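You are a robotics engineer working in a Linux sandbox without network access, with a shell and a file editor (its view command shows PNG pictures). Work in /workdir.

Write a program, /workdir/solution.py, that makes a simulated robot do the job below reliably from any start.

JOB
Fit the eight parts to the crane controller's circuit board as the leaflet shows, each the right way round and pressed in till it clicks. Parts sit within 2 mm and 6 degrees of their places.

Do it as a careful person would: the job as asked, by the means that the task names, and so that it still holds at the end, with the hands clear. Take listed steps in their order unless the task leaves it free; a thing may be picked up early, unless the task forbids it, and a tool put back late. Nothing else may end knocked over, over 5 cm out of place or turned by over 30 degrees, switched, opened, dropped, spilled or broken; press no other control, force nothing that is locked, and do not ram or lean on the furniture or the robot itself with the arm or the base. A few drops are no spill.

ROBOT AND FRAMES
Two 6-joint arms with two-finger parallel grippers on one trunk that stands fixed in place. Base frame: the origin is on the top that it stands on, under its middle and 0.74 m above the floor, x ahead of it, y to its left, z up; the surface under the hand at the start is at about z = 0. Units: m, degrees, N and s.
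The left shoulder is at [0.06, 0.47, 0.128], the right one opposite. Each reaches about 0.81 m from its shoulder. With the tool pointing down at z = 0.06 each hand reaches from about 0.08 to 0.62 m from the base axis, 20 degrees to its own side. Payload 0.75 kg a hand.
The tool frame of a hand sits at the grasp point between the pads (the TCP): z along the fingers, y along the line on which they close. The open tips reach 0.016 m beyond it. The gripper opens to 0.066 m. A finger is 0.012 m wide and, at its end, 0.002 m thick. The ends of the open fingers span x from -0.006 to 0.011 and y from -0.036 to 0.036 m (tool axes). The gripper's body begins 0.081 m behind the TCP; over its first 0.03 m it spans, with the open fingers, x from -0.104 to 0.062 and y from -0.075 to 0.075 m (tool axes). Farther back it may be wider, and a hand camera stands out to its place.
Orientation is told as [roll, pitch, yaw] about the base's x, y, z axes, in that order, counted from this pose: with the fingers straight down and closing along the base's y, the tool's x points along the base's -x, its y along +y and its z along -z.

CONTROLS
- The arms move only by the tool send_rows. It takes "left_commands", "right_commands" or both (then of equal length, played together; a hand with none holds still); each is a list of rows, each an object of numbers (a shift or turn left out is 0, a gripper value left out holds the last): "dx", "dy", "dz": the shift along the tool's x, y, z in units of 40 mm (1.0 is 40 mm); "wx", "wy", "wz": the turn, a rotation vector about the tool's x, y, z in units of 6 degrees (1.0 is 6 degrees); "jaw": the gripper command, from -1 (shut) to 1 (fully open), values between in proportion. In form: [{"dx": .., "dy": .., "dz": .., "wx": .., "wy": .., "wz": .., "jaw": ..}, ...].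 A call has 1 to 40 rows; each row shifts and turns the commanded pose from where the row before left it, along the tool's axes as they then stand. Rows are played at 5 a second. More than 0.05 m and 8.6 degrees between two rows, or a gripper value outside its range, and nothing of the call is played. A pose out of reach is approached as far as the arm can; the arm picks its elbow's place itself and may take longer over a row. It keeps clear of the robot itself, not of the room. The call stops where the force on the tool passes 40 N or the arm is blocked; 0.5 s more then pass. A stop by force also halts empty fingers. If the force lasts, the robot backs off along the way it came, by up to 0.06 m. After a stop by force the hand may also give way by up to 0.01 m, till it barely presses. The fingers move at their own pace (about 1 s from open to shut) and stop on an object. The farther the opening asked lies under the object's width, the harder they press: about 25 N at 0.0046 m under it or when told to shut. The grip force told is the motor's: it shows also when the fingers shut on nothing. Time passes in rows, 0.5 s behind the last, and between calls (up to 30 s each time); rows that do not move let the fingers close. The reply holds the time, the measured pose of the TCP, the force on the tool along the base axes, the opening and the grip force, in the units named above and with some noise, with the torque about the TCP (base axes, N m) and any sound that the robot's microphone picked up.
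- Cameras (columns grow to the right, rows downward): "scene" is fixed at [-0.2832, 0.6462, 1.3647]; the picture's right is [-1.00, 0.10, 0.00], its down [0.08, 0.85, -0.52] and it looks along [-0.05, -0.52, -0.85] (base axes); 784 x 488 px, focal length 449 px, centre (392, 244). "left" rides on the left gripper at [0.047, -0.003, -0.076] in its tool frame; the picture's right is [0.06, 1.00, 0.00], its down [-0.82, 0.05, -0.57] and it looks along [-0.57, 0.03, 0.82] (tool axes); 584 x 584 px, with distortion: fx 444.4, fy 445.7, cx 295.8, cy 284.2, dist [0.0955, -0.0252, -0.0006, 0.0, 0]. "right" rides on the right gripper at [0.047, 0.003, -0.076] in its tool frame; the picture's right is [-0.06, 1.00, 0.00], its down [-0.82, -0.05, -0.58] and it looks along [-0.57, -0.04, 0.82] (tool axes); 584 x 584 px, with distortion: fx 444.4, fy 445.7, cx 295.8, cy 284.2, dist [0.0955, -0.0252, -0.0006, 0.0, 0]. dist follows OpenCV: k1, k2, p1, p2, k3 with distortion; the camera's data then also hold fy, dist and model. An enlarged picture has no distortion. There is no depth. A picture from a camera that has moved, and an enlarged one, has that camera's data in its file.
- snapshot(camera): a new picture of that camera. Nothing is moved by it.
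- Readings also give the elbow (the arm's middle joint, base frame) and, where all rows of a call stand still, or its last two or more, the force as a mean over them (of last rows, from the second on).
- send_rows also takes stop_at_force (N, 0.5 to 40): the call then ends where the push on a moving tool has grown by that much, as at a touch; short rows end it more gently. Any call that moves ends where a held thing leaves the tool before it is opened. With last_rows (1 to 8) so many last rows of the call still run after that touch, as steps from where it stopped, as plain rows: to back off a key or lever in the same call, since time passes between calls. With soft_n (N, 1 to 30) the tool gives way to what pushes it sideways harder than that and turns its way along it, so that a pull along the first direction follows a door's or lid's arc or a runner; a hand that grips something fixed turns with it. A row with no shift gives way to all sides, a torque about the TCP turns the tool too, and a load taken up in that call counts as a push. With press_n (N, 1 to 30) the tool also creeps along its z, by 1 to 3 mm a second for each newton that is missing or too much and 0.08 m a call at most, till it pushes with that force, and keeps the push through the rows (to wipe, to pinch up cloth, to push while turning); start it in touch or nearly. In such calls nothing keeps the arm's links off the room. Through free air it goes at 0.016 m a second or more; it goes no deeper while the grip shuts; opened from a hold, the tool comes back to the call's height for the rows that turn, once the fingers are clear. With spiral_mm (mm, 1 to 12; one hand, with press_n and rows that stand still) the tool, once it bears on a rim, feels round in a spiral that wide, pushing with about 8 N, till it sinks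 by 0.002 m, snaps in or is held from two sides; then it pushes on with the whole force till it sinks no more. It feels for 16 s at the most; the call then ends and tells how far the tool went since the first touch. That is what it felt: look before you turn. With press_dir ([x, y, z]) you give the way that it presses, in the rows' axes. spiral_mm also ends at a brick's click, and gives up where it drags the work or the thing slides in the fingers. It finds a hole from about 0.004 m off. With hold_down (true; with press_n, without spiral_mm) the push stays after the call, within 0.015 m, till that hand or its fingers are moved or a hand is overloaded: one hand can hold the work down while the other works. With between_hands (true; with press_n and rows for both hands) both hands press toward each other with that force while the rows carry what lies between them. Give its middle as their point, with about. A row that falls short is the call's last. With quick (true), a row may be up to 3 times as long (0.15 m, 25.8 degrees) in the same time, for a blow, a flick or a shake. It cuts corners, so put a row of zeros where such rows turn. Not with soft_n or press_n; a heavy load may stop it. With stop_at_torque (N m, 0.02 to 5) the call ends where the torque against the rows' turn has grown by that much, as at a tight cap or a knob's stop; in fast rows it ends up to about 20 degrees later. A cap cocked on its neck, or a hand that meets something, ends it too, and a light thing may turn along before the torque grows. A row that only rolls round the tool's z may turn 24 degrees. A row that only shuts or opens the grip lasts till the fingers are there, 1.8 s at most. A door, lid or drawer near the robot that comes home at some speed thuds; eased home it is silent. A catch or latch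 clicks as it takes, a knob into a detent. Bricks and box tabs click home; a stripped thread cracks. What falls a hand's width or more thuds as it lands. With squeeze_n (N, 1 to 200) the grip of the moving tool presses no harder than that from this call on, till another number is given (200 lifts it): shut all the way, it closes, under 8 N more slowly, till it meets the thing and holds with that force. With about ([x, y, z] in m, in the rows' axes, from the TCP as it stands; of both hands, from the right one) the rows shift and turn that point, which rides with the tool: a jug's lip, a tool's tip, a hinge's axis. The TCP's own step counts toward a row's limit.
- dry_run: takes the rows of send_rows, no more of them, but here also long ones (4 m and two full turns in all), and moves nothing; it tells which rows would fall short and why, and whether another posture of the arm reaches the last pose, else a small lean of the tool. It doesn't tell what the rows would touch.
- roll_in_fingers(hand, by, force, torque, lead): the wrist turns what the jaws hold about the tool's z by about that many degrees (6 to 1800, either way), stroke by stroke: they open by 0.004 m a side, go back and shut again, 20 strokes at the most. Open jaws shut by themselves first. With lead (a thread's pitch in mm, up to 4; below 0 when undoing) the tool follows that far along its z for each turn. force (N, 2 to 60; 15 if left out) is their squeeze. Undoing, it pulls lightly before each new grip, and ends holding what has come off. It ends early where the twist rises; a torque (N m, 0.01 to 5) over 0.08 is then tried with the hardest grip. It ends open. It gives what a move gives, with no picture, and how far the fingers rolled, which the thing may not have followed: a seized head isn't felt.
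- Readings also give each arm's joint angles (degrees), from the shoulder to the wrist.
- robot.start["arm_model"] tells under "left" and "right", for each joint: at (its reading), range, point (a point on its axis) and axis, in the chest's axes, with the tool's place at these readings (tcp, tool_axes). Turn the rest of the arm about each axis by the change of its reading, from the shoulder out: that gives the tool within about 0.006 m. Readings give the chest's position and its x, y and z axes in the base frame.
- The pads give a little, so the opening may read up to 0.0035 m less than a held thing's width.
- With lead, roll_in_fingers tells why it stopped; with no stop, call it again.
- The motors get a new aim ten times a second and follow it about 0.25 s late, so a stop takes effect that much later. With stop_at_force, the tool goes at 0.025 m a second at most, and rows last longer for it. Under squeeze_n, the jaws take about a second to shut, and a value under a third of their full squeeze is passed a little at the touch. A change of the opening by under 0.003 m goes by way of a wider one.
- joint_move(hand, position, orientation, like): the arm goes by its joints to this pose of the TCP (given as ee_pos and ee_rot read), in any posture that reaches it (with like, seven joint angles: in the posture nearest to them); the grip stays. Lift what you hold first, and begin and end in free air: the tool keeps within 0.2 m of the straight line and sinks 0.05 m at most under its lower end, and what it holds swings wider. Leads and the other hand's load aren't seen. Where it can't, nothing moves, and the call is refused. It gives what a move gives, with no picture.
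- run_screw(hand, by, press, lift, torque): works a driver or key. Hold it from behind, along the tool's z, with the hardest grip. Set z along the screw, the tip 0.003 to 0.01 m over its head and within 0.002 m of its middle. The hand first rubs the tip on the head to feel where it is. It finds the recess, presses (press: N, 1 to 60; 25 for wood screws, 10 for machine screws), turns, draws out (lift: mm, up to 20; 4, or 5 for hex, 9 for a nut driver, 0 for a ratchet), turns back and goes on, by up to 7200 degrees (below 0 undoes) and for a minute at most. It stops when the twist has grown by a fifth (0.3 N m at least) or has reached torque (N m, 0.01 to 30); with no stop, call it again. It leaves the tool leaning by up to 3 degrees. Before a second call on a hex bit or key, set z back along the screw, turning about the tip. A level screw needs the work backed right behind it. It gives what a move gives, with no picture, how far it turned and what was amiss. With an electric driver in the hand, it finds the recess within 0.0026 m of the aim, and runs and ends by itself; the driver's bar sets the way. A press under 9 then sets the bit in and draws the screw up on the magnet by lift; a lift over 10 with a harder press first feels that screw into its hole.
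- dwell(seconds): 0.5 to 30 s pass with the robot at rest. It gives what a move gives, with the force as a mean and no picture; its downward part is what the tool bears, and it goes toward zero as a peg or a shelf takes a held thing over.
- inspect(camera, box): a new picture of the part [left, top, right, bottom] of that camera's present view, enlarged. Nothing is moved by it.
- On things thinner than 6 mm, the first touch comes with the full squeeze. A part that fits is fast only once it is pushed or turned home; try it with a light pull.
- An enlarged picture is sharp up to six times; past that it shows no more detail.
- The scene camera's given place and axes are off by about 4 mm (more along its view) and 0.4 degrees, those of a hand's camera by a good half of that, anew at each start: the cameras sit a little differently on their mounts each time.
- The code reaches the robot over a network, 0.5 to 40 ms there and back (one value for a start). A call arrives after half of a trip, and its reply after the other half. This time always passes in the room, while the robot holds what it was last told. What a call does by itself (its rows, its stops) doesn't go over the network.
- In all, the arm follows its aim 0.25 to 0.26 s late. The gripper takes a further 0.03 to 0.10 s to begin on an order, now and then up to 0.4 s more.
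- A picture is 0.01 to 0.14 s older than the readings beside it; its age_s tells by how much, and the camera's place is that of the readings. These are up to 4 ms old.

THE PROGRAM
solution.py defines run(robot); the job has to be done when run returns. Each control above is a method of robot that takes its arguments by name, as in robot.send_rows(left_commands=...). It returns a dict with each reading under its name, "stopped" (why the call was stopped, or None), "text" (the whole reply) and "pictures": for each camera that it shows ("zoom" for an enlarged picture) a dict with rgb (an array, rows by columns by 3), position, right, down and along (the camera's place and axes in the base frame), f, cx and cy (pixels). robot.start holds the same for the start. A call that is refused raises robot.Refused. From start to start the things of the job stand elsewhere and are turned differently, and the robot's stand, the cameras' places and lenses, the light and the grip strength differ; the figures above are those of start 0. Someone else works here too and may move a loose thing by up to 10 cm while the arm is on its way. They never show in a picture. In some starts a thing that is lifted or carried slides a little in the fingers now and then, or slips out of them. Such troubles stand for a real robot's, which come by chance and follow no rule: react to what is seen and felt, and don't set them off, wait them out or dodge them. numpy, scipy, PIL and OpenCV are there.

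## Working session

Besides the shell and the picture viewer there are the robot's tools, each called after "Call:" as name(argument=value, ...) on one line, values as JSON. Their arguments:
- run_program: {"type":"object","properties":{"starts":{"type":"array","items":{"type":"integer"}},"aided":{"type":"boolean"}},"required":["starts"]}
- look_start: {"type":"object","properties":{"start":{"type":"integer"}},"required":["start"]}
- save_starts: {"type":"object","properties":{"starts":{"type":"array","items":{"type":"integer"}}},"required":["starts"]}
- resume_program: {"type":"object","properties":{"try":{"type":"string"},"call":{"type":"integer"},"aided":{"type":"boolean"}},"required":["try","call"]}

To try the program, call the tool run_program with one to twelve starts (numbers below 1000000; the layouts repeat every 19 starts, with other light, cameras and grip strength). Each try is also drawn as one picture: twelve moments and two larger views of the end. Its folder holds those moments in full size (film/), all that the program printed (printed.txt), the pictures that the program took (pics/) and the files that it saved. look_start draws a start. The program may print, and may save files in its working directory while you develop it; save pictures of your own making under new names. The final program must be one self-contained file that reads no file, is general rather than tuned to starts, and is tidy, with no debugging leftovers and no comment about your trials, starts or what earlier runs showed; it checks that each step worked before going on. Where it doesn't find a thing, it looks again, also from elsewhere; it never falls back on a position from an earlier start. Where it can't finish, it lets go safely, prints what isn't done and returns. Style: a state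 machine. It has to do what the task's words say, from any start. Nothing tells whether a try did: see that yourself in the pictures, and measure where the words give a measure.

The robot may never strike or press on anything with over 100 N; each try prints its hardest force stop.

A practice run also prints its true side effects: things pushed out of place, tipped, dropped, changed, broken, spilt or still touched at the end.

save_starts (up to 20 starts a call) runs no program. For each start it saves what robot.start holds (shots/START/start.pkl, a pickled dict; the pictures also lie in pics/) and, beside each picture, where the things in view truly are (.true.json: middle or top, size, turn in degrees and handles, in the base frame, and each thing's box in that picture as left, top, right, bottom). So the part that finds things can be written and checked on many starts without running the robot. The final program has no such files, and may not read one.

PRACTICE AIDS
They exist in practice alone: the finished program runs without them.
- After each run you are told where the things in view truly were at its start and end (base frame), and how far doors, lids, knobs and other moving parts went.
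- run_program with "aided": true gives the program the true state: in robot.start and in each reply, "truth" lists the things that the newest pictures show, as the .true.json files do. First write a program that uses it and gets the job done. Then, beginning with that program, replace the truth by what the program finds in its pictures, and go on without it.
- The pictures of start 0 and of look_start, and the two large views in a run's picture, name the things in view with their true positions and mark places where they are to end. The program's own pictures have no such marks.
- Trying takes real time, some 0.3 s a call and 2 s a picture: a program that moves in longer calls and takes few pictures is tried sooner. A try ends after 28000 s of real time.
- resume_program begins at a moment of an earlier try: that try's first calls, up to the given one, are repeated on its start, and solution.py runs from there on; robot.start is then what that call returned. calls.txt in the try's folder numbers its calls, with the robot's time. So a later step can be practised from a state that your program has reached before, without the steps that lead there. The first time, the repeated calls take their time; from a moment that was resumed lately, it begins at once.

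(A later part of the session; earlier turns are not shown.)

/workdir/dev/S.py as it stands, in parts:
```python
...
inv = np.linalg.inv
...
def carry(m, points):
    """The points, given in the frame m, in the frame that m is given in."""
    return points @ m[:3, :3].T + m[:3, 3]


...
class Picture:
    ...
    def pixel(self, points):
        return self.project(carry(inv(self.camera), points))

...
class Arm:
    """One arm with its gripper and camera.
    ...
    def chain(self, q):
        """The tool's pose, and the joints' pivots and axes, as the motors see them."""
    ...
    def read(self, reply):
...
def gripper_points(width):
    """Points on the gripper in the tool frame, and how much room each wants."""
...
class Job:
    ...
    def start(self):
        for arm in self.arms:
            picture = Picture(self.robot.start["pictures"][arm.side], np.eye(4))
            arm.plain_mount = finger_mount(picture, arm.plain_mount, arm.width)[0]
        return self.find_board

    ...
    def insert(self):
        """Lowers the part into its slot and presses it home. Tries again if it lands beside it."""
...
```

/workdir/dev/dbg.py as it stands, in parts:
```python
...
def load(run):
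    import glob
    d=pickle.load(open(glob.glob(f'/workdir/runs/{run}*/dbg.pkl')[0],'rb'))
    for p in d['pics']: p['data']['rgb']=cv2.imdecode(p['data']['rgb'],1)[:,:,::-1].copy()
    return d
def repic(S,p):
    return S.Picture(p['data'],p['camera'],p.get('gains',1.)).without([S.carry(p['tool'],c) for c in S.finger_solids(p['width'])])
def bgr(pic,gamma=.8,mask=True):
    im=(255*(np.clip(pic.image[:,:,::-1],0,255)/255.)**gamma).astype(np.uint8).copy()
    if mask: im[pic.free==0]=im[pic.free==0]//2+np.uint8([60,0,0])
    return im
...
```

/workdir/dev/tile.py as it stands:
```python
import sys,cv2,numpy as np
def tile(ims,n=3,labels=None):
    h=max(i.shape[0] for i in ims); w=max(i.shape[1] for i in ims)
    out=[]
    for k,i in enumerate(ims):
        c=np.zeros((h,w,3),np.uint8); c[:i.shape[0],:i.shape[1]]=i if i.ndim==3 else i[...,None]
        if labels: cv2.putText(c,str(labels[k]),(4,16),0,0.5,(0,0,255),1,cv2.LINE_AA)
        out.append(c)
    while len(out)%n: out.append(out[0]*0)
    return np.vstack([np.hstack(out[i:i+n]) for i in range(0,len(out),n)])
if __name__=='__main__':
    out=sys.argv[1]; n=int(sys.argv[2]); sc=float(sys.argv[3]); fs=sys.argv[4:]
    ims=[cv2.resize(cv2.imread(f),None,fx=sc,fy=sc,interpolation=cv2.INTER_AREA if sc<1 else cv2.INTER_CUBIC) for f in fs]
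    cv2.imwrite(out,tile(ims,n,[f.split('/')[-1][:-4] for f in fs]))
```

```bash
cd /workdir; cat src/h_job.py
```

```text
# ---------------------------------------------------------------- the job

class Job:
    """The state machine. Each state is a method that returns the next one.

    thing: what is being examined or handled. held: its pose in the tool frame while it is gripped.
    venture: the tool pose that is being tried, to be shunned if that goes wrong.
    last_seen: a place round which a lost part is to be looked for.
    """

    def __init__(self, robot):
        self.robot, self.room = robot, Room()
        self.arms = [Arm(robot, side) for side in ("right", "left")]
        self.active, self.parked = self.arms[0], set()
        self.candidates, self.blanks, self.last_seen = [], [], None
        self.scans = self.searches = self.setbacks = self.turns = self.misses = self.presses = 0
        self.slot = self.thing = self.plan = self.held = self.seat = self.venture = None
        self.aim, self.clicked = np.zeros(3), False

    # -- getting about

    def move(self, arm, goal, pace=40.0):
        load = None if self.held is None else carry(self.held, self.slot.kind.hull)
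        arm.follow(route(self.room, arm, goal, self.room.blocks(), load), pace, rest=1)

    def park(self, arm):
        if arm not in self.parked:
            self.move(arm, arm.solve(pose(DOWN, [200, np.copysign(400, arm.pivots[0, 1]), 250]))[0])
            self.parked.add(arm)

    def travel(self, arm, goal, pace=40.0):
        for other in self.arms:
            if other is not arm:
                self.park(other)
        self.active = arm
        self.parked.discard(arm)
        self.move(arm, goal, pace)

    def go_look(self, arms, point, bearing, leans, distances, keep_from=()):
        """Brings the first of these arms that can do it to look at a point, and returns that arm."""
        for arm in arms:
            q = viewpoint(self.room, arm, point, bearing, leans, distances, keep_from)
            if q is not None:
                arm.asked, self.venture = OPEN, arm.forward(q)
                self.travel(arm, q)
                self.venture = None
                return arm
        return None

    def arms_for(self, point):
        return sorted(self.arms, key=lambda arm: norm(point - arm.pivots[1]) - 120 * (arm is self.active))

    # -- looking

    def sight_board(self, arm, picture, search):
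        """Finds the board in a picture and calibrates the arms by it. Tells if it was found."""
        room = self.room
        starts = ([] if room.board is None else [room.board]) + (board_guesses(picture) if search else [])
        fit = max((Fit(room.board_shape, [picture], start).by_edges(9, 6, 4, 2, 1) for start in starts),
                  key=lambda tried: tried.support)
        DEBUG.note("board", pose=fit.pose, quality=fit.quality, count=fit.count)  #DBG
        DEBUG.say("sight_board", fit.quality, fit.count)  #DBG
        if fit.quality < 0.32 or fit.count < 500:
            return False
        arm.note_sighting(picture, fit)
        if room.board is None:
            room.board = pose(spin(heading(fit.pose[:3, 0]) * Z), [*fit.pose[:2, 3], BOARD_HEIGHT])
        room.board = calibrate(self.arms, room.board, False)
        room.refresh()
        return True

    def scan(self, points, turns):
        """Wide pictures of these places, each by the nearer arm, turned so far from straight out."""
        pictures = []
        for point, turn in itertools.product(points, turns):
            arms = sorted(self.arms, key=lambda arm: norm(point - arm.pivots[1]))
            arm = self.go_look(arms, point, heading(point - arms[0].pivots[1]) + turn, (-10, 0, -20), (330, 300))
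            if arm:
                pictures.append(arm.snapshot())
                DEBUG.note("survey", scan=self.scans)  #DBG
        self.scans += 1
        return pictures

    def take_candidates(self, pictures):
        found = [new for new in find_things(pictures, self.room)
                 if all(norm(new.point - thing.point) > thing.kind.radius + 6 for thing in self.room.things)]
        for new in found:
            new.merit *= 0.3 ** sum(norm(new.point - blank) < 25 for blank in self.blanks)
        found += [old for old in self.candidates if all(norm(old.point - new.point) > 25 for new in found)]
        self.candidates = sorted(found, key=lambda thing: -thing.merit)
        DEBUG.say("candidates", *["%s %s %.2f" % (t.kind.colour, t.point.round()[:2], t.merit) for t in self.candidates[:11]])  #DBG

    def wanted(self, kinds, examined=False):
        """How many parts of these kinds are neither fitted nor known (nor examined)."""
        return (sum(slot.kind in kinds and not slot.filled for slot in self.room.slots)
                - sum(thing.kind in kinds and (thing.pose is not None or not examined)
                      for thing in self.room.things))

    def study(self, thing):
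        """What a thing is and how it lies, seen from two sides or more. None if it is no part."""
        kinds = [kind for kind in look_alikes(thing.kind) if self.wanted([kind], True) > 0]
        arms, point, pictures, bearings, best = self.arms_for(thing.point), thing.point, [], [], None
        while kinds and len(pictures) < 4:
            if best is None:
                arm = self.go_look(arms, point, None, (15, 5, 25, -10), (170, 200, 150), bearings)
            else:
                side = heading(best.pose[:3, 1]) + 180 * (len(pictures) % 2)
                arm = self.go_look(arms, point, side, (25, 15, 5), (140, 170))
            if arm is None:
                break
            arms = [arm]
            pictures.append(arm.close_up(point, thing.kind.radius + 28))
            bearings.append(heading(pictures[-1].camera[:3, 2]))
            if len(pictures) > 1:
                seen = [recognise(kind, pictures[-3:], point, self.room) for kind in kinds]
                likeliest = max(seen, key=lambda sighting: sighting.merit)
                DEBUG.sighted(seen, likeliest, thing, self, pictures, kinds)  #DBG
                if likeliest.merit < 110 or likeliest.quality < 0.45:
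                    break
                best, kinds, point = likeliest, [likeliest.kind], carry(likeliest.pose, likeliest.kind.centre)
                if best.lead > (25 if len(pictures) == 2 else 12):
                    break
        return best

    def sight_held(self, picture):
        """Finds the part between the fingers."""
        arm, kind = self.plan.arm, self.slot.kind
        if not -4.5 < arm.width - self.plan.width < 2:
            raise Trouble(f"the {kind.name} is not gripped as meant")
        seen = relocate(kind, picture, arm.tool @ self.held, (2, 8, 2, 3, 0.7, 3), arm.tool[:3, :3])
        DEBUG.note("part", kind=kind.name, pose=seen.pose, quality=seen.quality, expected=arm.tool @ self.held, what="held")  #DBG
        DEBUG.say("held", seen.quality, seen.merit, step_between(self.held, inv(arm.tool) @ seen.pose))  #DBG
        if seen.quality < 0.3:
            raise Trouble(f"the {kind.name} is not to be seen in the hand")
        self.held = inv(arm.tool) @ seen.pose

    def sight_seat(self, picture, seat):
        """Where a picture, with the part on or over its slot, shows that seat to be."""
        room = self.room
        fit = Fit(room.board_shape, [picture], room.board, (0.3, 0.3, 0.6, 3, 3, 3))
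        fit.by_edges(4, 2.5, 1.5, 0.8, 0.5)
        DEBUG.note("hover", pose=fit.pose, quality=fit.quality, count=fit.count, filled=[s.filled for s in room.slots])  #DBG
        DEBUG.say("board", fit.quality, fit.count, step_between(seat, fit.pose @ inv(room.board) @ seat))  #DBG
        if fit.quality < 0.3:
            raise Trouble("the board is not to be seen")
        return fit.pose @ inv(room.board) @ seat

    def measure(self):
        """Finds, in one picture, the part in the hand and its seat."""
        arm = self.plan.arm
        picture = arm.snapshot()
        self.sight_held(picture)
        self.seat = self.sight_seat(picture.without([carry(arm.tool @ self.held, self.slot.kind.hull)]),
                                    self.plan.goal)

    def off_seat(self):
        """The turn and shift by which the part in the hand is off its seat."""
        return step_between(self.seat, self.plan.arm.tool @ self.held)

    def bear_down(self, arm, clicks):
        """Presses harder step by step till after a click. Tells if there was one."""
        further = 0
        for _ in range(10):
            further += arm.clicks > clicks
            arm.push(-3.5 * Z)
            DEBUG.say("push", arm.tool[:3, 3], arm.force, arm.reply.get("heard"))  #DBG
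            if further > 1 or arm.force[2] > 30:
                break
        arm.relax()
        return arm.clicks > clicks

    # -- states

    def start(self):
        for arm in self.arms:
            picture = Picture(self.robot.start["pictures"][arm.side], np.eye(4))
            arm.plain_mount = finger_mount(picture, arm.plain_mount, arm.width)[0]
        return self.find_board

    def find_board(self):
        for y, bearing in ((-60, 40), (100, 60), (-220, 20), (-60, 120), (100, 120)):
            arm = self.go_look(self.arms[:1], np.array([240.0, y, 25]), bearing, (0,), (330, 300))
            if arm and self.sight_board(arm, arm.snapshot(), True):
                return self.calibrate_arms
        return self.give_up

    def calibrate_arms(self):
        for arm in self.arms:
            out, pictures = heading(self.room.board[:3, 3] - arm.pivots[1]), []
            for turn, lean, distance in ((0, -15, 300), (70, 10, 270), (140, -10, 220), (0, 15, 200),
                                         (-70, 0, 240), (-140, -10, 220)):
                if self.go_look([arm], self.room.board[:3, 3], out + turn, (lean, 0), (distance, 270)):
                    pictures.append(arm.snapshot())
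                    self.sight_board(arm, pictures[-1], len(arm.sightings) < 3)
            arm.gains = arm.gains * white_balance(pictures)
            DEBUG.say(arm.side, len(arm.sightings), arm.errors, arm.gains, self.room.board[:3, 3])  #DBG
        return self.survey

    def survey(self):
        room = self.room
        places = [(-90, -130), (-90, 130), (-270, 130), (-270, -130), (90, -130), (90, 130), (270, 130), (270, -130)]
        pictures = self.scan(carry(room.board, np.c_[places, np.zeros(8)]), [(0, 70, -70, 140)[self.scans % 4]])
        if room.leaflet is None:
            room.leaflet, room.cloths = find_leaflet(pictures, room.board), find_cloths(pictures, room)
            room.refresh()
        self.take_candidates(pictures)
        return self.take_stock

    def search(self):
        """Looks round the place where a part was last seen, and failing that over the whole table."""
        if self.last_seen is None:
            self.searches += 1
            return self.survey if self.searches < 6 else self.give_up
        point, self.last_seen = self.last_seen, None
        self.take_candidates(self.scan([point], (-80, 0, 80)))
        return self.take_stock

    def take_stock(self):
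        """Goes on to examine a thing, to search for one, or to fit the next part."""
        room = self.room
        self.slot = next((slot for slot in room.slots if not slot.filled), None)
        if self.slot is None:
            return self.finish
        if self.last_seen is not None:
            return self.search
        for thing in list(self.candidates):
            if self.wanted(look_alikes(thing.kind)) > 0 and thing.merit > 0.11 / (1 + self.searches) ** 2:
                room.things.append(thing)
                self.candidates.remove(thing)
        unknown = [thing for thing in room.things if thing.pose is None]
        if unknown:
            self.thing = min(unknown, key=lambda thing: norm(thing.point - self.active.pivots[1]))
            return self.examine
        return self.choose if any(thing.kind is self.slot.kind for thing in room.things) else self.search

    def examine(self):
        thing, seen = self.thing, self.study(self.thing)
        if seen:
            thing.kind = seen.kind
            thing.settle(shift(-np.clip(self.room.hovering(seen.kind, seen.pose), -6, 6) * Z) @ seen.pose)
            plan, thing.put_by = thing.put_by, None
            if plan and moves_to_stand(thing.pose[2, :3]) > moves_to_stand(plan.resting[2, :3]):
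                self.room.vain.append(plan.goal[2, :3])
        else:
            self.room.things.remove(thing)
            self.blanks.append(thing.point)
            self.last_seen = thing.point if thing.merit > 0.2 else None
        return self.take_stock

    def choose(self):
        things = [thing for thing in self.room.things if thing.kind is self.slot.kind]
        self.thing = min(things, key=lambda thing: angle(thing.pose[:3, 2], Z))
        self.plan = choose_plan(self.room, self.arms, self.thing, self.slot)
        self.turns += 1
        if self.turns > 14:
            return self.give_up
        if self.plan is None:
            raise Trouble(f"there is no way to take the {self.slot.kind.name}")
        DEBUG.planned(self)  #DBG
        DEBUG.checkpoint(self)  #DBG
        return self.pick

    def pick(self):
        plan, arm, thing, kind = self.plan, self.plan.arm, self.thing, self.thing.kind
        arm.asked, self.venture = plan.opening, plan.start @ plan.grasp
        self.travel(arm, arm.solve(plan.start @ plan.grasp @ shift(-BACK * Z))[0])
        seen = relocate(kind, arm.close_up(thing.point, kind.radius + 22), plan.start, (1.5, 1.5, 4, 5, 5, 5))
        moved = step_between(plan.start, seen.pose, kind.centre)
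        DEBUG.note("part", kind=kind.name, pose=seen.pose, quality=seen.quality, expected=plan.start, what="pick")  #DBG
        DEBUG.say("relocated", seen.quality, seen.merit, moved)  #DBG
        if seen.quality < 0.4 or norm(moved) > 14:
            self.venture = self.venture if seen.quality > 0.25 else None
            raise Trouble(f"the {kind.name} is not where it was")
        goal = seen.pose @ plan.grasp
        for tolerance in (1.3, 1.8, 2.4):
            miss = arm.dip(goal, -BACK * goal[:3, 2], 0.8)[3:] @ goal[:3, :3]
            DEBUG.say("reach", miss, arm.force)  #DBG
            if norm(miss * [1, 0.5, 0.8]) < tolerance:
                break
        if norm(miss) > 6:
            raise Trouble(f"the fingers don't get round the {kind.name}")
        arm.grip(0)
        DEBUG.say("gripped", arm.width, plan.width)  #DBG
        held = inv(arm.tool) @ seen.pose
        self.held = shift(-carry(held, carry(plan.grasp, TIP))[1] * Y) @ held
        self.room.things.remove(thing)
        arm.slide(35 * Z)
        self.sight_held(arm.close_up(carry(arm.tool @ self.held, kind.centre), kind.radius + 14))
        self.venture = None
        return self.line_up if plan.fits else self.put_down

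    def put_down(self):
        plan, arm, kind = self.plan, self.plan.arm, self.slot.kind
        self.venture = plan.goal @ inv(self.held)
        self.travel(arm, arm.solve(shift(30 * Z) @ self.venture)[0], 25.0)
        miss = arm.dip(shift(-4 * Z) @ self.venture, 34 * Z, 3.0, False)
        DEBUG.say("down", miss, arm.force)  #DBG
        if miss[5] < 2.5:
            arm.push(-4 * Z)
        arm.relax()
        self.held, self.venture, self.thing = None, None, Thing(kind, carry(plan.resting, kind.centre))
        self.thing.put_by = plan
        self.room.things.append(self.thing)
        arm.grip(min(plan.width + 12, OPEN))
        arm.slide(BACK * unit(0.3 * Z - arm.tool[:3, 2]))
        return self.take_stock

    def line_up(self):
        """Brings the part over its slot and sees exactly how it hangs there."""
        plan, arm = self.plan, self.plan.arm
        hover = shift((self.slot.mouth + 10) * Z) @ plan.goal @ inv(self.held)
        self.travel(arm, arm.solve(shift(30 * Z) @ hover)[0], 25.0)
        miss = arm.dip(hover, 30 * Z, 1.5)
        DEBUG.say("hover", miss)  #DBG
        self.measure()
        self.aim, self.misses = np.zeros(3), 0
        return self.insert

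    def insert(self):
        """Lowers the part into its slot and presses it home. Tries again if it lands beside it."""
        arm, slot, clicks = self.plan.arm, self.slot, self.plan.arm.clicks
        tool = self.plan.goal @ inv(self.held)
        if (self.misses > 5 or angle(tool[:3, 2], -Z) > 16 or arm.solve(tool, arm.q)[1] < 3
                or self.room.clearance(tool, arm.width, self.room.fixed) < -3):
            raise Trouble(f"the {slot.kind.name} doesn't go in as it is held")
        arm.dip(shift(self.aim + (slot.mouth - 5) * Z) @ self.seat @ inv(self.held), 30 * Z, 0.35, False)
        off = self.off_seat()
        DEBUG.say("dipped", off, arm.force, arm.reply.get("heard"))  #DBG
        if norm(off[3:5]) < 1.6 or off[5] < slot.mouth - 1.8:
            self.clicked = self.bear_down(arm, clicks)
            if self.clicked:
                self.measure()  #DBG
                DEBUG.say("pressed", self.clicked, self.off_seat())  #DBG
                return self.let_go
            self.measure()
            DEBUG.say("pressed", self.clicked, self.off_seat())  #DBG
            if self.off_seat()[5] < 1.2:
                return self.let_go
        self.misses += 1
        self.aim[:2] -= 0.6 * np.clip(off[3:5], -2, 2)
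        arm.slide((slot.mouth + 8) * Z)
        self.measure()
        return self.insert

    def let_go(self):
        arm, self.held, self.presses = self.plan.arm, None, 0
        self.last_seen = self.seat[:3, 3]
        arm.grip(self.plan.width + 9)
        arm.slide(36 * Z)
        return self.check

    def check(self):
        """Sees that the part sits in its slot."""
        arm, kind = self.plan.arm, self.slot.kind
        arm.grip(OPEN)
        picture = arm.snapshot()
        self.seat = self.sight_seat(picture.without([carry(self.plan.goal, kind.hull)], 4), self.plan.goal)
        seen = relocate(kind, picture, self.seat, (3, 3, 2, 0.7, 0.7, 3))
        off = step_between(self.seat, seen.pose)
        DEBUG.note("part", kind=kind.name, pose=seen.pose, quality=seen.quality, expected=self.seat, what="check")  #DBG
        DEBUG.say("checked", kind.name[:5], seen.quality, off, self.clicked, DEBUG.true_near("", self.seat[:3, 3]))  #DBG
        if seen.quality < 0.3 or norm(off[3:5]) > 2.5:
            raise Trouble(f"the {kind.name} is not in its slot")
        if self.presses < 2 and (not self.clicked or off[5] > 1.0 or norm(off[:2]) > 3.5):
            return self.press
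        self.slot.filled, self.last_seen = True, None
        self.room.failures, self.room.vain = [], []
        self.room.refresh()
        self.searches = self.setbacks = self.turns = 0
        return self.take_stock

    def press(self):
        """Presses on a part that stands in its slot, with the shut fingertips."""
        arm, kind, clicks = self.plan.arm, self.slot.kind, self.plan.arm.clicks
        self.presses += 1
        rot = align(arm.tool[:3, 2], -Z) @ arm.tool[:3, :3]
        arm.grip(0)
        arm.dip(pose(rot, carry(self.seat, (kind.top - 3) * Z) - rot @ TIP), 30 * Z, 0.8, False)
        self.clicked |= self.bear_down(arm, clicks)
        arm.slide(26 * Z)
        return self.check

    def recover(self):
        """After a setback: puts down what is in the hand, backs off, and forgets how the part lay."""
        arm, room = self.active, self.room
        self.setbacks += 1
        if self.venture is not None:
            room.failures.append(self.venture)
            self.venture = None
        if self.held is not None and arm.width > 5:
            arm.slide(20 * Z)
            plan = Plan(arm, arm.tool @ self.held, inv(self.held), arm.width + 1, arm.width + 12, 0)
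            self.plan = Planner(room, [arm], None, self.slot, 2.0).laying(plan)
            if self.plan and self.setbacks < 12:
                return self.put_down
        if self.held is not None:
            self.held, self.last_seen = None, arm.tool[:3, 3] * [1, 1, 0] + 20 * Z
            arm.grip(max(arm.width + 10, 30))
        elif self.thing in room.things:
            self.thing.pose = None
        if arm.tool[2, 3] < 90:
            arm.slide(40 * unit(Z - arm.tool[:3, 2]))
        if self.setbacks > 9:
            return self.give_up
        if room.board is None or any(not arm.sightings for arm in self.arms):
            return self.find_board
        return self.take_stock if self.scans else self.survey

    def give_up(self):
        print("Not fitted:", ", ".join(slot.kind.name for slot in self.room.slots if not slot.filled))
        return self.finish

    def finish(self):
        for arm in sorted(self.arms, key=lambda arm: arm is not self.active):
            arm.asked = OPEN
            self.park(arm)
        return None


def run(robot):
    job = Job(robot)
    state = job.start
    job, state = DEBUG.resume(job, state)  #DBG
    while state:
        DEBUG.say("--", state.__name__)  #DBG
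        try:
            state = state()
        except (Trouble, robot.Refused) as trouble:
            print("Setback:", trouble)
            DEBUG.say("TROUBLE", trouble)  #DBG
            state = job.recover if job.setbacks < 14 and state != job.finish else None
```

```bash
cd /workdir; ls dev; cat dev/dbg.py; cat dev/build.py dev/lg.sh dev/show.py dev/x_run.py; ls runs/017_start8 runs/017_start8/film
```

```text
S.py
__pycache__
an1.py
an2.py
b1.py
b2.py
b3.py
b4.py
ba.py
ba2.py
build.py
cam.py
data.py
dbg.py
eng.py
f1.py
f2.py
fake.py
fit.py
k1.py
k2.py
kin.py
l1.py
lg.sh
m1.py
p1.py
p2.py
p3.py
parts.py
r1.py
r2.py
r3.py
r4.py
rr.sh
s1.py
s2.py
s3.py
selfc.py
show.py
showlog.py
t1.py
t2.py
t3.py
t4.py
tile.py
x_data.py
x_dip.py
x_dry.py
x_ins.py
x_run.py
import pickle,numpy as np,cv2,time
np.set_printoptions(precision=2,suppress=True,linewidth=200)
tried=[]; moves=[]; pics=[]; on=False; robot=None; notes=[]; calls=0; truth={}; clock=0.0
def slim(r): return {k:v for k,v in r.items() if k not in('pictures','truth')}
class Counted:
    def __init__(s,r): s._r=r; s.start=r.start; s.Refused=r.Refused; take(r.start)
    def __getattr__(s,n):
        f=getattr(s._r,n)
        def g(**k):
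            global calls
            calls+=1; r=f(**k); take(r); return r
        return g
def take(r):
    global clock,last_truth
    clock=r.get('time',clock)
    if r.get('pictures') and r.get('truth') is not None: last_truth=r['truth']
last_truth=None
def begin(r):
    global on,robot
    on=True; robot=Counted(r); return robot
def say(*a):
    print('[%d %.0fs]'%(calls,clock),*[('%.2f'%x if isinstance(x,(float,np.floating)) else x) for x in a],file=open('log.txt','a'))
def sent(arm,last,rows,options):
    if on: moves.append(dict(side=arm.side,call=calls,cmd=np.array(last),q=arm.q.copy(),opt=options,n=len(rows),r=slim(arm.reply),lag=arm.lag.copy(),aim=getattr(arm,'aim',None)))
def picture(arm,data,pic):
    pic.index=len(pics)
    if on: pics.append(dict(side=arm.side,call=calls,data=dict(data,rgb=cv2.imencode('.jpg',data['rgb'][:,:,::-1],[cv2.IMWRITE_JPEG_QUALITY,97,cv2.IMWRITE_JPEG_SAMPLING_FACTOR,cv2.IMWRITE_JPEG_SAMPLING_FACTOR_444])[1]),q=arm.q.copy(),gains=arm.gains,width=arm.width,camera=pic.camera,tool=arm.tool,time=arm.reply['time'],truth=last_truth))
def note(tag,**k):
    if on: notes.append(dict(tag=tag,pic=len(pics)-1,call=calls,**k))
def save():
    import resource; say('memory',resource.getrusage(0).ru_maxrss//1024,'cpu',time.process_time())
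    pickle.dump(dict(moves=moves,pics=pics,notes=notes,start=slim(robot.start)),open('dbg.pkl','wb'))
def load(run):
    import glob
    d=pickle.load(open(glob.glob(f'/workdir/runs/{run}*/dbg.pkl')[0],'rb'))
    for p in d['pics']: p['data']['rgb']=cv2.imdecode(p['data']['rgb'],1)[:,:,::-1].copy()
    return d
def repic(S,p):
    return S.Picture(p['data'],p['camera'],p.get('gains',1.)).without([S.carry(p['tool'],c) for c in S.finger_solids(p['width'])])
def bgr(pic,gamma=.8,mask=True):
    im=(255*(np.clip(pic.image[:,:,::-1],0,255)/255.)**gamma).astype(np.uint8).copy()
    if mask: im[pic.free==0]=im[pic.free==0]//2+np.uint8([60,0,0])
    return im
def draw(S,shape,pic,m,col=(0,255,255),im=None,gamma=.8):
    if im is None: im=bgr(pic,gamma)
    for u in S.Edges(shape,pic,m).uv: cv2.circle(im,tuple(np.round(u*16).astype(int)),14,col,-1,cv2.LINE_AA,4)
    return im

def true_near(name,point):
    T=[t for t in last_truth or [] if 'tilt' in t and t['size'][0]<.06]
    if not T: return None
    t=min(T,key=lambda t:np.linalg.norm(np.array(t['centre'])*1000-point))
    return t['name'][:6],np.array(t['centre'])*1000,t['yaw'],t['tilt']
def sighted(seen,best,thing,job,pictures,kinds):
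    import S
    note('examine',pics=[p.index for p in pictures[-3:]],point=thing.point,kinds=[k.name for k in kinds],board=job.room.board)
    if best: note('part',kind=best.kind.name,pose=best.pose,quality=best.quality,thing=thing.point,n=0)
    else: note('none',kind=thing.kind.name,thing=thing.point)
    say('seen',[s and (s.kind.name[:6],round(s.merit),round(s.lead),round(float(s.quality),2)) for s in seen],
        best and (S.carry(best.pose,best.kind.centre).round(),round(S.heading(best.pose[:3,0])),round(S.angle(best.pose[:3,2],S.Z)),'low %.1f'%S.carry(best.pose,best.kind.hull)[:,2].min()),'TRUE',true_near('',thing.point))
def planned(job):
    import S
    p=job.plan; say('plan',job.slot.kind.name,p.arm.side,'fits' if p.fits else 'down at %s rest %d'%(p.goal[:3,3].round(),S.angle(p.resting[:3,2],S.Z)),'width',p.width,p.opening,'slant',round(S.angle((p.start@p.grasp)[:3,2],-S.Z)),round(S.angle((p.goal@p.grasp)[:3,2],-S.Z)),'' if p.fits else 'roll %d'%S.angle(p.goal[2,:3],p.resting[2,:3]))
class P(pickle.Pickler):
    def persistent_id(s,o):
        import S
        if o is robot: return 'robot'
        if isinstance(o,S.Kind): return o.name
class U(pickle.Unpickler):
    def persistent_load(s,i):
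        import S
        return robot if i=='robot' else next(k for k in S.KINDS if k.name==i)
def checkpoint(job):
    if on: P(open('job%d.pkl'%calls,'wb')).dump(job)
def restore(path):
    global calls
    import re; calls=int(re.findall(r'job(\d+)',path)[-1]); return U(open(path,'rb')).load()
resume_from=None
def resume(job,state):
    if resume_from:
        job=restore(resume_from); return job,job.pick
    return job,state
"""build.py dev [extra.py] | final"""
import glob,sys
mode=sys.argv[1] if len(sys.argv)>1 else 'dev'
text=''.join(open(f).read() for f in sorted(glob.glob('/workdir/src/*.py')))
dev=text.replace('import itertools\n',"import itertools\nimport sys; sys.path.insert(0,'/workdir/dev'); import dbg as DEBUG\n",1)
open('/workdir/dev/S.py','w').write(dev)
if mode=='final': open('/workdir/solution.py','w').write(''.join(l for l in text.splitlines(True) if '#DBG' not in l))
elif mode=='dev': open('/workdir/solution.py','w').write("import sys; sys.path.insert(0,'/workdir/dev')\nfrom S import *\n"+(open(sys.argv[2]).read() if len(sys.argv)>2 else ''))
#!/bin/bash
# lg.sh run [grep pattern]
grep -v -e '-- ' -e push -e sight_board /workdir/runs/$1*/log.txt | sed 's/array//g; s/np.float64//g; s/  */ /g' | grep -E "${2:-.}" | cut -c1-${3:-220}
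"""show.py run first last [step] : tiles pictures with their overlays"""
import sys; sys.path.insert(0,'/workdir/dev')
import dbg,S
from S import *
from tile import tile
K={k.name:k for k in KINDS}
d=dbg.load(sys.argv[1]); a,b=int(sys.argv[2]),int(sys.argv[3]); size=int(sys.argv[4]) if len(sys.argv)>4 else 400; ims=[]; lab=[]
for i,p in enumerate(d['pics']):
    if not a<=p['call']<=b: continue
    pic=dbg.repic(S,p); im=dbg.bgr(pic,.8,False); hull=[]
    for n in d['notes']:
        if n['pic']!=i: continue
        if n['tag']=='part': dbg.draw(S,K[n['kind']],pic,n['pose'],im=im); hull=[carry(n['pose'],K[n['kind']].hull)]
        if n['tag']=='hover':
            room=Room()
            for s,f in zip(room.slots,n['filled']): s.filled=f
            room.refresh(); dbg.draw(S,room.board_shape,pic.without(hull),n['pose'],(255,0,255),im=im)
    ims.append(cv2.resize(im,(size,size),interpolation=cv2.INTER_AREA)); lab.append('%d %s'%(p['call'],p['side'][0]))
cv2.imwrite('/tmp/o.png',tile(ims,min(len(ims),1900//size),lab))


_run = run
def run(robot):
    try:
        _run(DEBUG.begin(robot))
    finally:
        DEBUG.save()
runs/017_start8:
calls.txt
dbg.pkl
film
film.png
log.txt
pics
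printed.txt
solution.py

runs/017_start8/film:
00_0s.png
01_24s.png
02_39s.png
03_58s.png
04_71s.png
05_91s.png
06_108s.png
07_138s.png
08_165s.png
09_200s.png
10_228s.png
11_262s.png
```

```bash
cd /workdir; ls shots | head -50; python - <<'E'
import json,glob
f=sorted(glob.glob('shots/8/pics/*true.json')+glob.glob('shots/8/*true.json'))
print(f)
for x in f[:1]:
    print(open(x).read()[:3000])
E
```

```text
0
1
10
11
12
13
14
15
16
17
18
2
3
4
5
6
7
8
9
['shots/8/pics/000_left.true.json', 'shots/8/pics/000_right.true.json', 'shots/8/pics/000_scene.true.json']
{"time_s": 0.0, "things": [{"name": "processor module", "centre": [0.314, 0.128, 0.022], "size": [0.052, 0.026, 0.016], "yaw": 71.0, "tilt": 0, "foot_top_z": [0.014, 0.03], "box": [109, 13, 207, 96]}, {"name": "display module", "centre": [0.128, 0.251, 0.01], "size": [0.034, 0.026, 0.02], "yaw": 65.0, "tilt": 180, "foot_top_z": [0.0, 0.02]}, {"name": "motor driver", "centre": [0.094, 0.065, 0.026], "size": [0.022, 0.022, 0.024], "yaw": -151.0, "tilt": 0, "foot_top_z": [0.014, 0.038]}, {"name": "motor driver", "centre": [0.355, 0.22, 0.012], "size": [0.022, 0.022, 0.024], "yaw": -92.0, "tilt": 0, "foot_top_z": [0.0, 0.024], "box": [284, 106, 317, 144]}, {"name": "relay", "centre": [0.037, 0.116, 0.009], "size": [0.017, 0.021, 0.027], "yaw": 24.0, "tilt": 90, "foot_top_z": [0.0, 0.017]}, {"name": "terminal plug", "centre": [0.306, -0.184, 0.025], "size": [0.016, 0.022, 0.022], "yaw": -39.0, "tilt": 0, "foot_top_z": [0.014, 0.036]}, {"name": "controller circuit board", "centre": [0.188, -0.035, 0.028], "size": [0.196, 0.124, 0.029], "yaw": -90.0, "tilt": 0, "foot_top_z": [0.014, 0.042]}, {"name": "circuit leaflet", "centre": [0.481, -0.056, 0.133], "size": [0.42, 0.193, 0.265], "yaw": -90.0, "tilt": 0, "foot_top_z":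 [0.0, 0.265], "box": [-12, 149, 219, 592]}, {"name": "circuit kit board", "centre": [0.2, -0.035, 0.009], "size": [0.5, 0.25, 0.018], "yaw": -90.0, "tilt": 0, "foot_top_z": [0.0, 0.019], "box": [-12, -25, 302, 81]}, {"name": "teal club t-shirt", "centre": [0.301, 0.381, 0.038], "corners": [[0.199, 0.452, 0.007], [0.323, 0.271, 0.011], [0.4, 0.309, 0.009], [0.277, 0.478, 0.007]], "top_z": 0.137, "own_corners": [[0.219, 0.394, 0.002], [0.311, 0.408, 0.002], [0.32, 0.281, 0.001], [0.245, 0.457, 0.002]], "lies_open": 0.16, "neck": [0.391, 0.322, 0.001], "box": [373, -25, 604, 200]}]}
```

View /workdir/runs/017_start8/film.png

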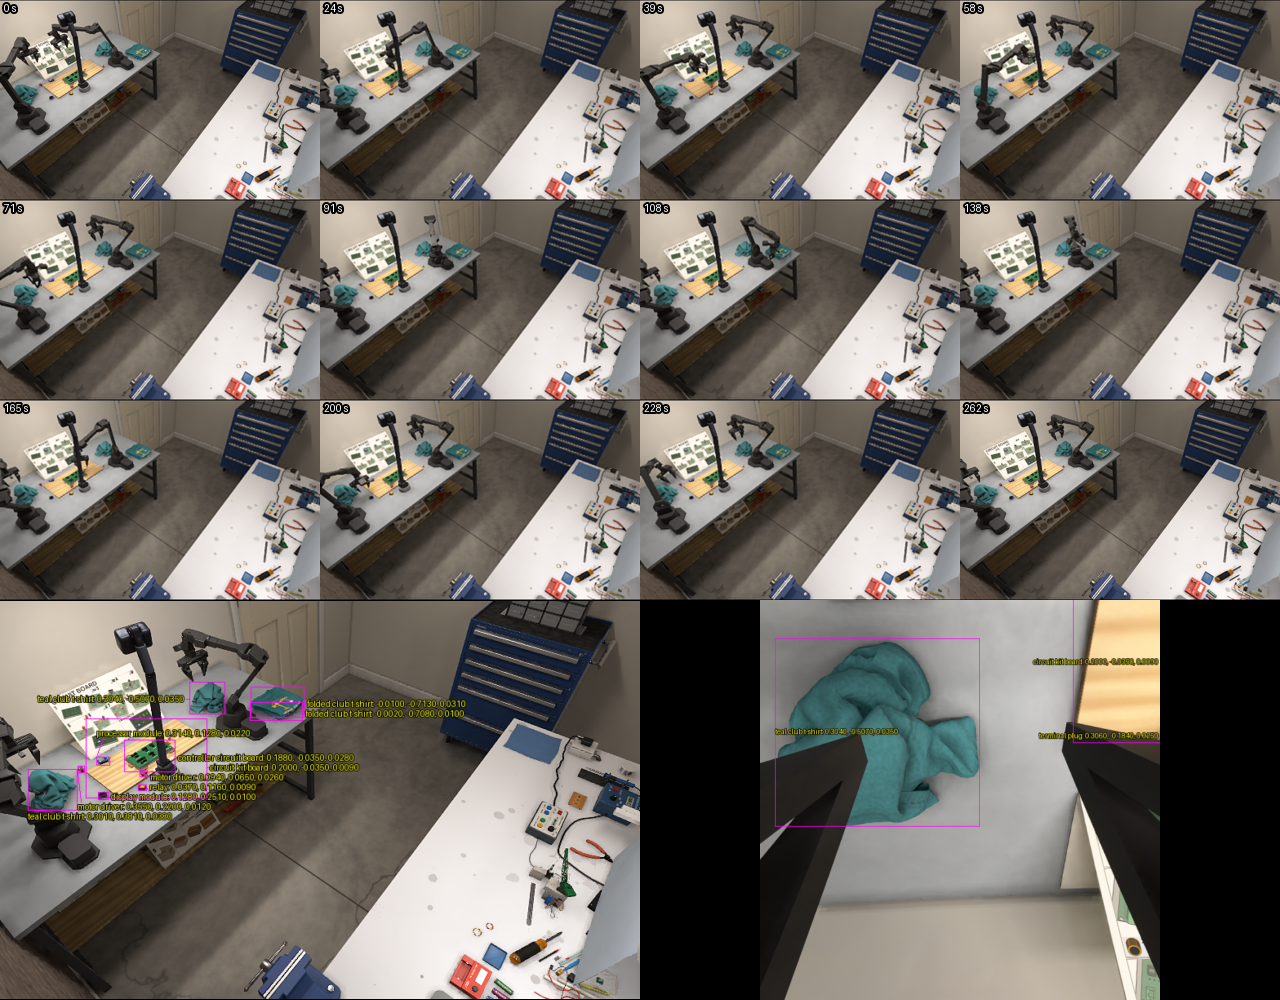

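```bash
cd /workdir; dev/lg.sh 017_start8 . 200 | tail -50; python - <<'E'
import json,glob,collections
names=collections.Counter()
for s in range(19):
    seen={}
    for x in glob.glob(f'shots/{s}/pics/*true.json'):
        for t in json.load(open(x))['things']:
            if t['size' ][0]>0.06 if 'size' in t else True: seen[t['name']]=t
    print(s,[(n[:14],[round(c*1000) for c in t['centre']],t.get('yaw')) for n,t in seen.items() if 'board' not in n])
E
```

```text
[15 28s] right 7 [ 0.02 -0.25 0.52 -3.28 -0.86 -4.66 0.13 0.25 0. -0. -0. 0.51 0.07 0.1 -0.11] [0.84 0.83 0.82] [196.62 -40.36 24.6 ]
[28 58s] left 6 [ 0.81 -0.22 0.41 -3.33 1.36 1.29 0.1 -0.06 -0.01 0.05 -2.37 -0.16 0.22 -0.13 0.03] [0.8 0.81 0.82] [184.04 -34.04 24.6 ]
[45 83s] candidates orange [ 28. 115.] 0.58 green [ 305. -182.] 0.49 red [95. 70.] 0.38 rose [340. 222.] 0.34 blue [305. 118.] 0.31 red [ 195. -165.] 0.29 black [ -52. -428.] 0.25 black [132. 250.] 0.
[50 109s] short [-166.33 -8.77 134.28 -6.93 78.38 164.14] [-166.47 -12.25 129.4 -7.03 86.37 162.96] ["row 1 (row 1: the arm would meet the robot's body; short by 0.009 m and 0.0 degrees)"]
[50 109s] TROUBLE the right arm fell short
[56 129s] seen [('displa', 81, 10, 0.23)] (([ -67., -428., 5.]), 0, 180, 'low -5.4') TRUE ('speed ', ([ 105., -313., 8.]), -105.0, 0)
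[62 144s] candidates yellow [ 98. -320.] 0.25 black [132. 250.] 0.23 black [ 18. 370.] 0.19 black [572. 175.] 0.17 black [ -75. -495.] 0.15 blue [320. 152.] 0.15 black [ 85. -290.] 0.10 green [228. -9
[66 154s] seen [('relay', -70, 7, 0.16), ('speed ', 209, 120, 0.67)] (([ 104., -313., 8.]), -180, 0, 'low 0.5') TRUE ('speed ', ([ 105., -313., 8.]), -105.0, 0)
[70 168s] seen [('motor ', -52, 17, 0.2), ('cartri', 260, 152, 0.85)] (([ 198., -159., 24.]), 69, 0, 'low 13.0') TRUE ('cartri', ([ 201., -160., 25.]), 69.0, 0)
[74 180s] seen [('termin', 276, 161, 0.84)] (([ 304., -182., 24.]), -39, 0, 'low 12.7') TRUE ('termin', ([ 306., -184., 25.]), -39.0, 0)
[79 194s] seen [('motor ', 399, 35, 0.62)] (([90., 66., 25.]), -150, 0, 'low 12.9') TRUE ('motor ', ([94., 65., 26.]), -151.0, 0)
[83 203s] seen [('displa', 65, 6, 0.39)] (([125., 253., 7.]), -114, 180, 'low -3.5') TRUE ('displa', ([128., 251., 10.]), 65.0, 180)
[89 215s] candidates black [572. 175.] 0.17 blue [320. 152.] 0.15 black [ -75. -495.] 0.15 black [ 15. 362.] 0.14 black [ 85. -290.] 0.10 green [228. -95.] 0.09 black [132. 255.] 0.08 black [222. 62.]
[93 220s] seen [('relay', 214, 71, 0.65)] (([ 32., 116., 7.]), 39, 89, 'low -1.5') TRUE ('relay', ([ 37., 116., 9.]), 24.0, 90)
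[97 233s] seen [('motor ', 541, 50, 0.78)] (([350., 222., 12.]), -92, 0, 'low -0.5') TRUE ('motor ', ([355., 220., 12.]), -92.0, 0)
[101 240s] seen [('proces', 534, 324, 0.68)] (([309., 130., 21.]), 72, 0, 'low 13.0') TRUE ('proces', ([314., 128., 22.]), 71.0, 0)
[102 248s] TROUBLE the left arm was stopped: stopped in row 14 (left hand): the force on the tool passed its limit at 48 N (the readings are from after the stop); the commanded pose is now the measure
[103 249s] TROUBLE the left arm was stopped: stopped in row 3 (left hand): the force on the tool passed its limit at 47 N (the readings are from after the stop); the commanded pose is now the measured
[104 250s] TROUBLE the left arm was stopped: stopped in row 3 (left hand): the force on the tool passed its limit at 40 N (the readings are from after the stop); the commanded pose is now the measured
[105 253s] TROUBLE the left arm was stopped: stopped in row 11 (left hand): the force on the tool passed its limit at 40 N (the readings are from after the stop); the commanded pose is now the measure
[106 254s] TROUBLE the left arm was stopped: stopped in row 3 (left hand): the force on the tool passed its limit at 46 N (the readings are from after the stop); the commanded pose is now the measured
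[107 256s] TROUBLE the left arm was stopped: stopped in row 4 (left hand): the force on the tool passed its limit at 40 N (the readings are from after the stop); the commanded pose is now the measured
[108 257s] TROUBLE the left arm was stopped: stopped in row 3 (left hand): the force on the tool passed its limit at 44 N (the readings are from after the stop); the commanded pose is now the measured
[109 258s] TROUBLE the left arm was stopped: stopped in row 3 (left hand): the force on the tool passed its limit at 48 N (the readings are from after the stop); the commanded pose is now the measured
[110 259s] TROUBLE the left arm was stopped: stopped in row 3 (left hand): the force on the tool passed its limit at 40 N (the readings are from after the stop); the commanded pose is now the measured
[111 262s] memory 377 cpu 67.33
0 [('circuit leafle', [571, -50, 133], -91.0), ('teal club t-sh', [404, -506, 35], None)]
1 [('circuit leafle', [479, -36, 133], -91.0), ('teal club t-sh', [301, 381, 38], None)]
2 [('circuit leafle', [524, -37, 133], -89.0), ('teal club t-sh', [351, 331, 38], None)]
3 [('circuit leafle', [576, -45, 133], -90.0), ('teal club t-sh', [401, 381, 38], None)]
4 [('circuit leafle', [474, -35, 133], -90.0), ('teal club t-sh', [301, 381, 38], None)]
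5 [('circuit leafle', [476, -73, 133], -92.0), ('teal club t-sh', [301, 381, 38], None)]
6 [('circuit leafle', [552, -39, 133], -90.0), ('teal club t-sh', [404, -556, 35], None)]
7 [('circuit leafle', [478, -111, 133], -90.0), ('teal club t-sh', [301, 331, 38], None)]
8 [('circuit leafle', [481, -56, 133], -90.0), ('teal club t-sh', [301, 381, 38], None)]
9 [('circuit leafle', [568, -59, 133], -93.0), ('teal club t-sh', [401, 381, 38], None)]
10 [('circuit leafle', [470, -35, 133], -90.0), ('teal club t-sh', [301, 381, 38], None)]
11 [('circuit leafle', [471, -46, 133], -91.0), ('teal club t-sh', [304, -506, 35], None)]
12 [('circuit leafle', [463, -66, 133], -91.0), ('teal club t-sh', [301, 331, 38], None)]
13 [('teal club t-sh', [401, 381, 38], None), ('circuit leafle', [571, 19, 133], -90.0)]
14 [('circuit leafle', [573, -27, 133], -88.0), ('teal club t-sh', [401, 381, 38], None)]
15 [('circuit leafle', [460, -67, 133], -92.0), ('teal club t-sh', [304, -556, 35], None)]
16 [('circuit leafle', [513, 1, 133], -90.0), ('teal club t-sh', [354, -506, 35], None)]
17 [('circuit leafle', [580, 8, 133], -89.0), ('teal club t-sh', [404, -506, 35], None)]
18 [('teal club t-sh', [404, -506, 35], None), ('circuit leafle', [578, -105, 133], -91.0)]
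```

```bash
cd /workdir; cat dev/fake.py | head -30; cat > /tmp/w.py <<'E'
import sys; sys.path.insert(0,'/workdir/dev')
import dbg,S,pickle
from S import *
from tile import tile
d=dbg.load('017_start8')
class R: pass
st=pickle.load(open('/workdir/shots/8/start.pkl','rb'))
r=R(); r.start=st
arm=Arm(r,'left')
for m in d['moves']:
    if m['call']>=101 and m['side']=='left':
        t=arm.chain(m['q'])[0]; p=carry(t,gripper_points(66)[0]); print(m['call'],t[:3,3].round(),t[:3,2].round(2),'max x',p[p[:,0].argmax()].round(), m['r']['left_ft_force'])
ims=[]
for p in d['pics']:
    if 29<=p['call']<=45:
        pic=dbg.repic(S,p); im=dbg.bgr(pic,.8,False)
        for x,c in ((560,(0,0,255)),(580,(0,255,0)),(600,(255,0,0))):
            pts=np.array([[x,y,0] for y in range(-600,600,10)],float)
            ok=carry(inv(pic.camera),pts)[:,2]>30
            for u in pic.pixel(pts[ok]): cv2.circle(im,tuple(np.round(u).astype(int)),2,c,-1)
        ims.append(cv2.resize(im,(450,450),interpolation=cv2.INTER_AREA))
cv2.imwrite('/tmp/o.png',tile(ims,4,['']*len(ims)))
E
timeout 100 python /tmp/w.py
```

```text
"""A kinematic stand-in, to check the motion code before it runs on the robot."""
import sys; sys.path.insert(0,'/workdir/dev')
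import pickle
from S import *
class R: pass
r=R(); r.start=pickle.load(open('/workdir/shots/2/start.pkl','rb'))
job=Job(r); room=job.room
for a in job.arms:
    print(a.side,a.q, a.solve(pose(DOWN,[200,np.copysign(400,a.pivots[0,1]),250])))
    def follow(path,pace=40,a=a,**k):
        a.q=path[-1]; print('  ',a.side,len(path),a.q.round(0),a.tool[:3,3].round(0),'bearing',heading(a.tool[:3,:3]@a.mount[:3,2]).round(0))
    a.follow=follow; a.snapshot=lambda:None
job.sight_board=lambda *a:True
job.find_board()
room.board=pose(spin(-90*Z),[288,-85,24.6]); room.refresh()
job.calibrate_arms(); print('survey'); job.survey()
102 [517. 257. 213.] [-0.08 -0.46 -0.89] max x [603. 314. 288.] [4.4, -0.5, 6.6]
103 [522. 247. 209.] [-0.01 -0.49 -0.87] max x [601. 314. 286.] [-7.8, 2.4, -2.9]
104 [524. 238. 191.] [ 0.03 -0.49 -0.87] max x [598. 299. 240.] [-9.6, 2.4, -3.6]
105 [519. 268. 228.] [-0.04 -0.48 -0.88] max x [602. 330. 304.] [6.9, -1.0, 3.6]
106 [523. 260. 227.] [ 0.01 -0.5  -0.87] max x [600. 314. 277.] [-1.0, -0.4, 0.6]
107 [526. 247. 191.] [ 0.06 -0.49 -0.87] max x [599. 260. 269.] [-7.9, 1.1, -3.9]
108 [522. 245. 211.] [-0.01 -0.48 -0.87] max x [600. 272. 309.] [5.5, -1.0, 5.6]
109 [526. 242. 208.] [ 0.03 -0.5  -0.87] max x [600. 257. 283.] [-6.0, 1.1, -1.8]
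110 [526. 237. 195.] [ 0.06 -0.5  -0.87] max x [600. 256. 269.] [-7.8, 2.0, -4.1]
111 [205. 395. 250.] [ 0.01 -0.07 -1.  ] max x [316. 425. 347.] [5.1, 0.1, 3.5]
```

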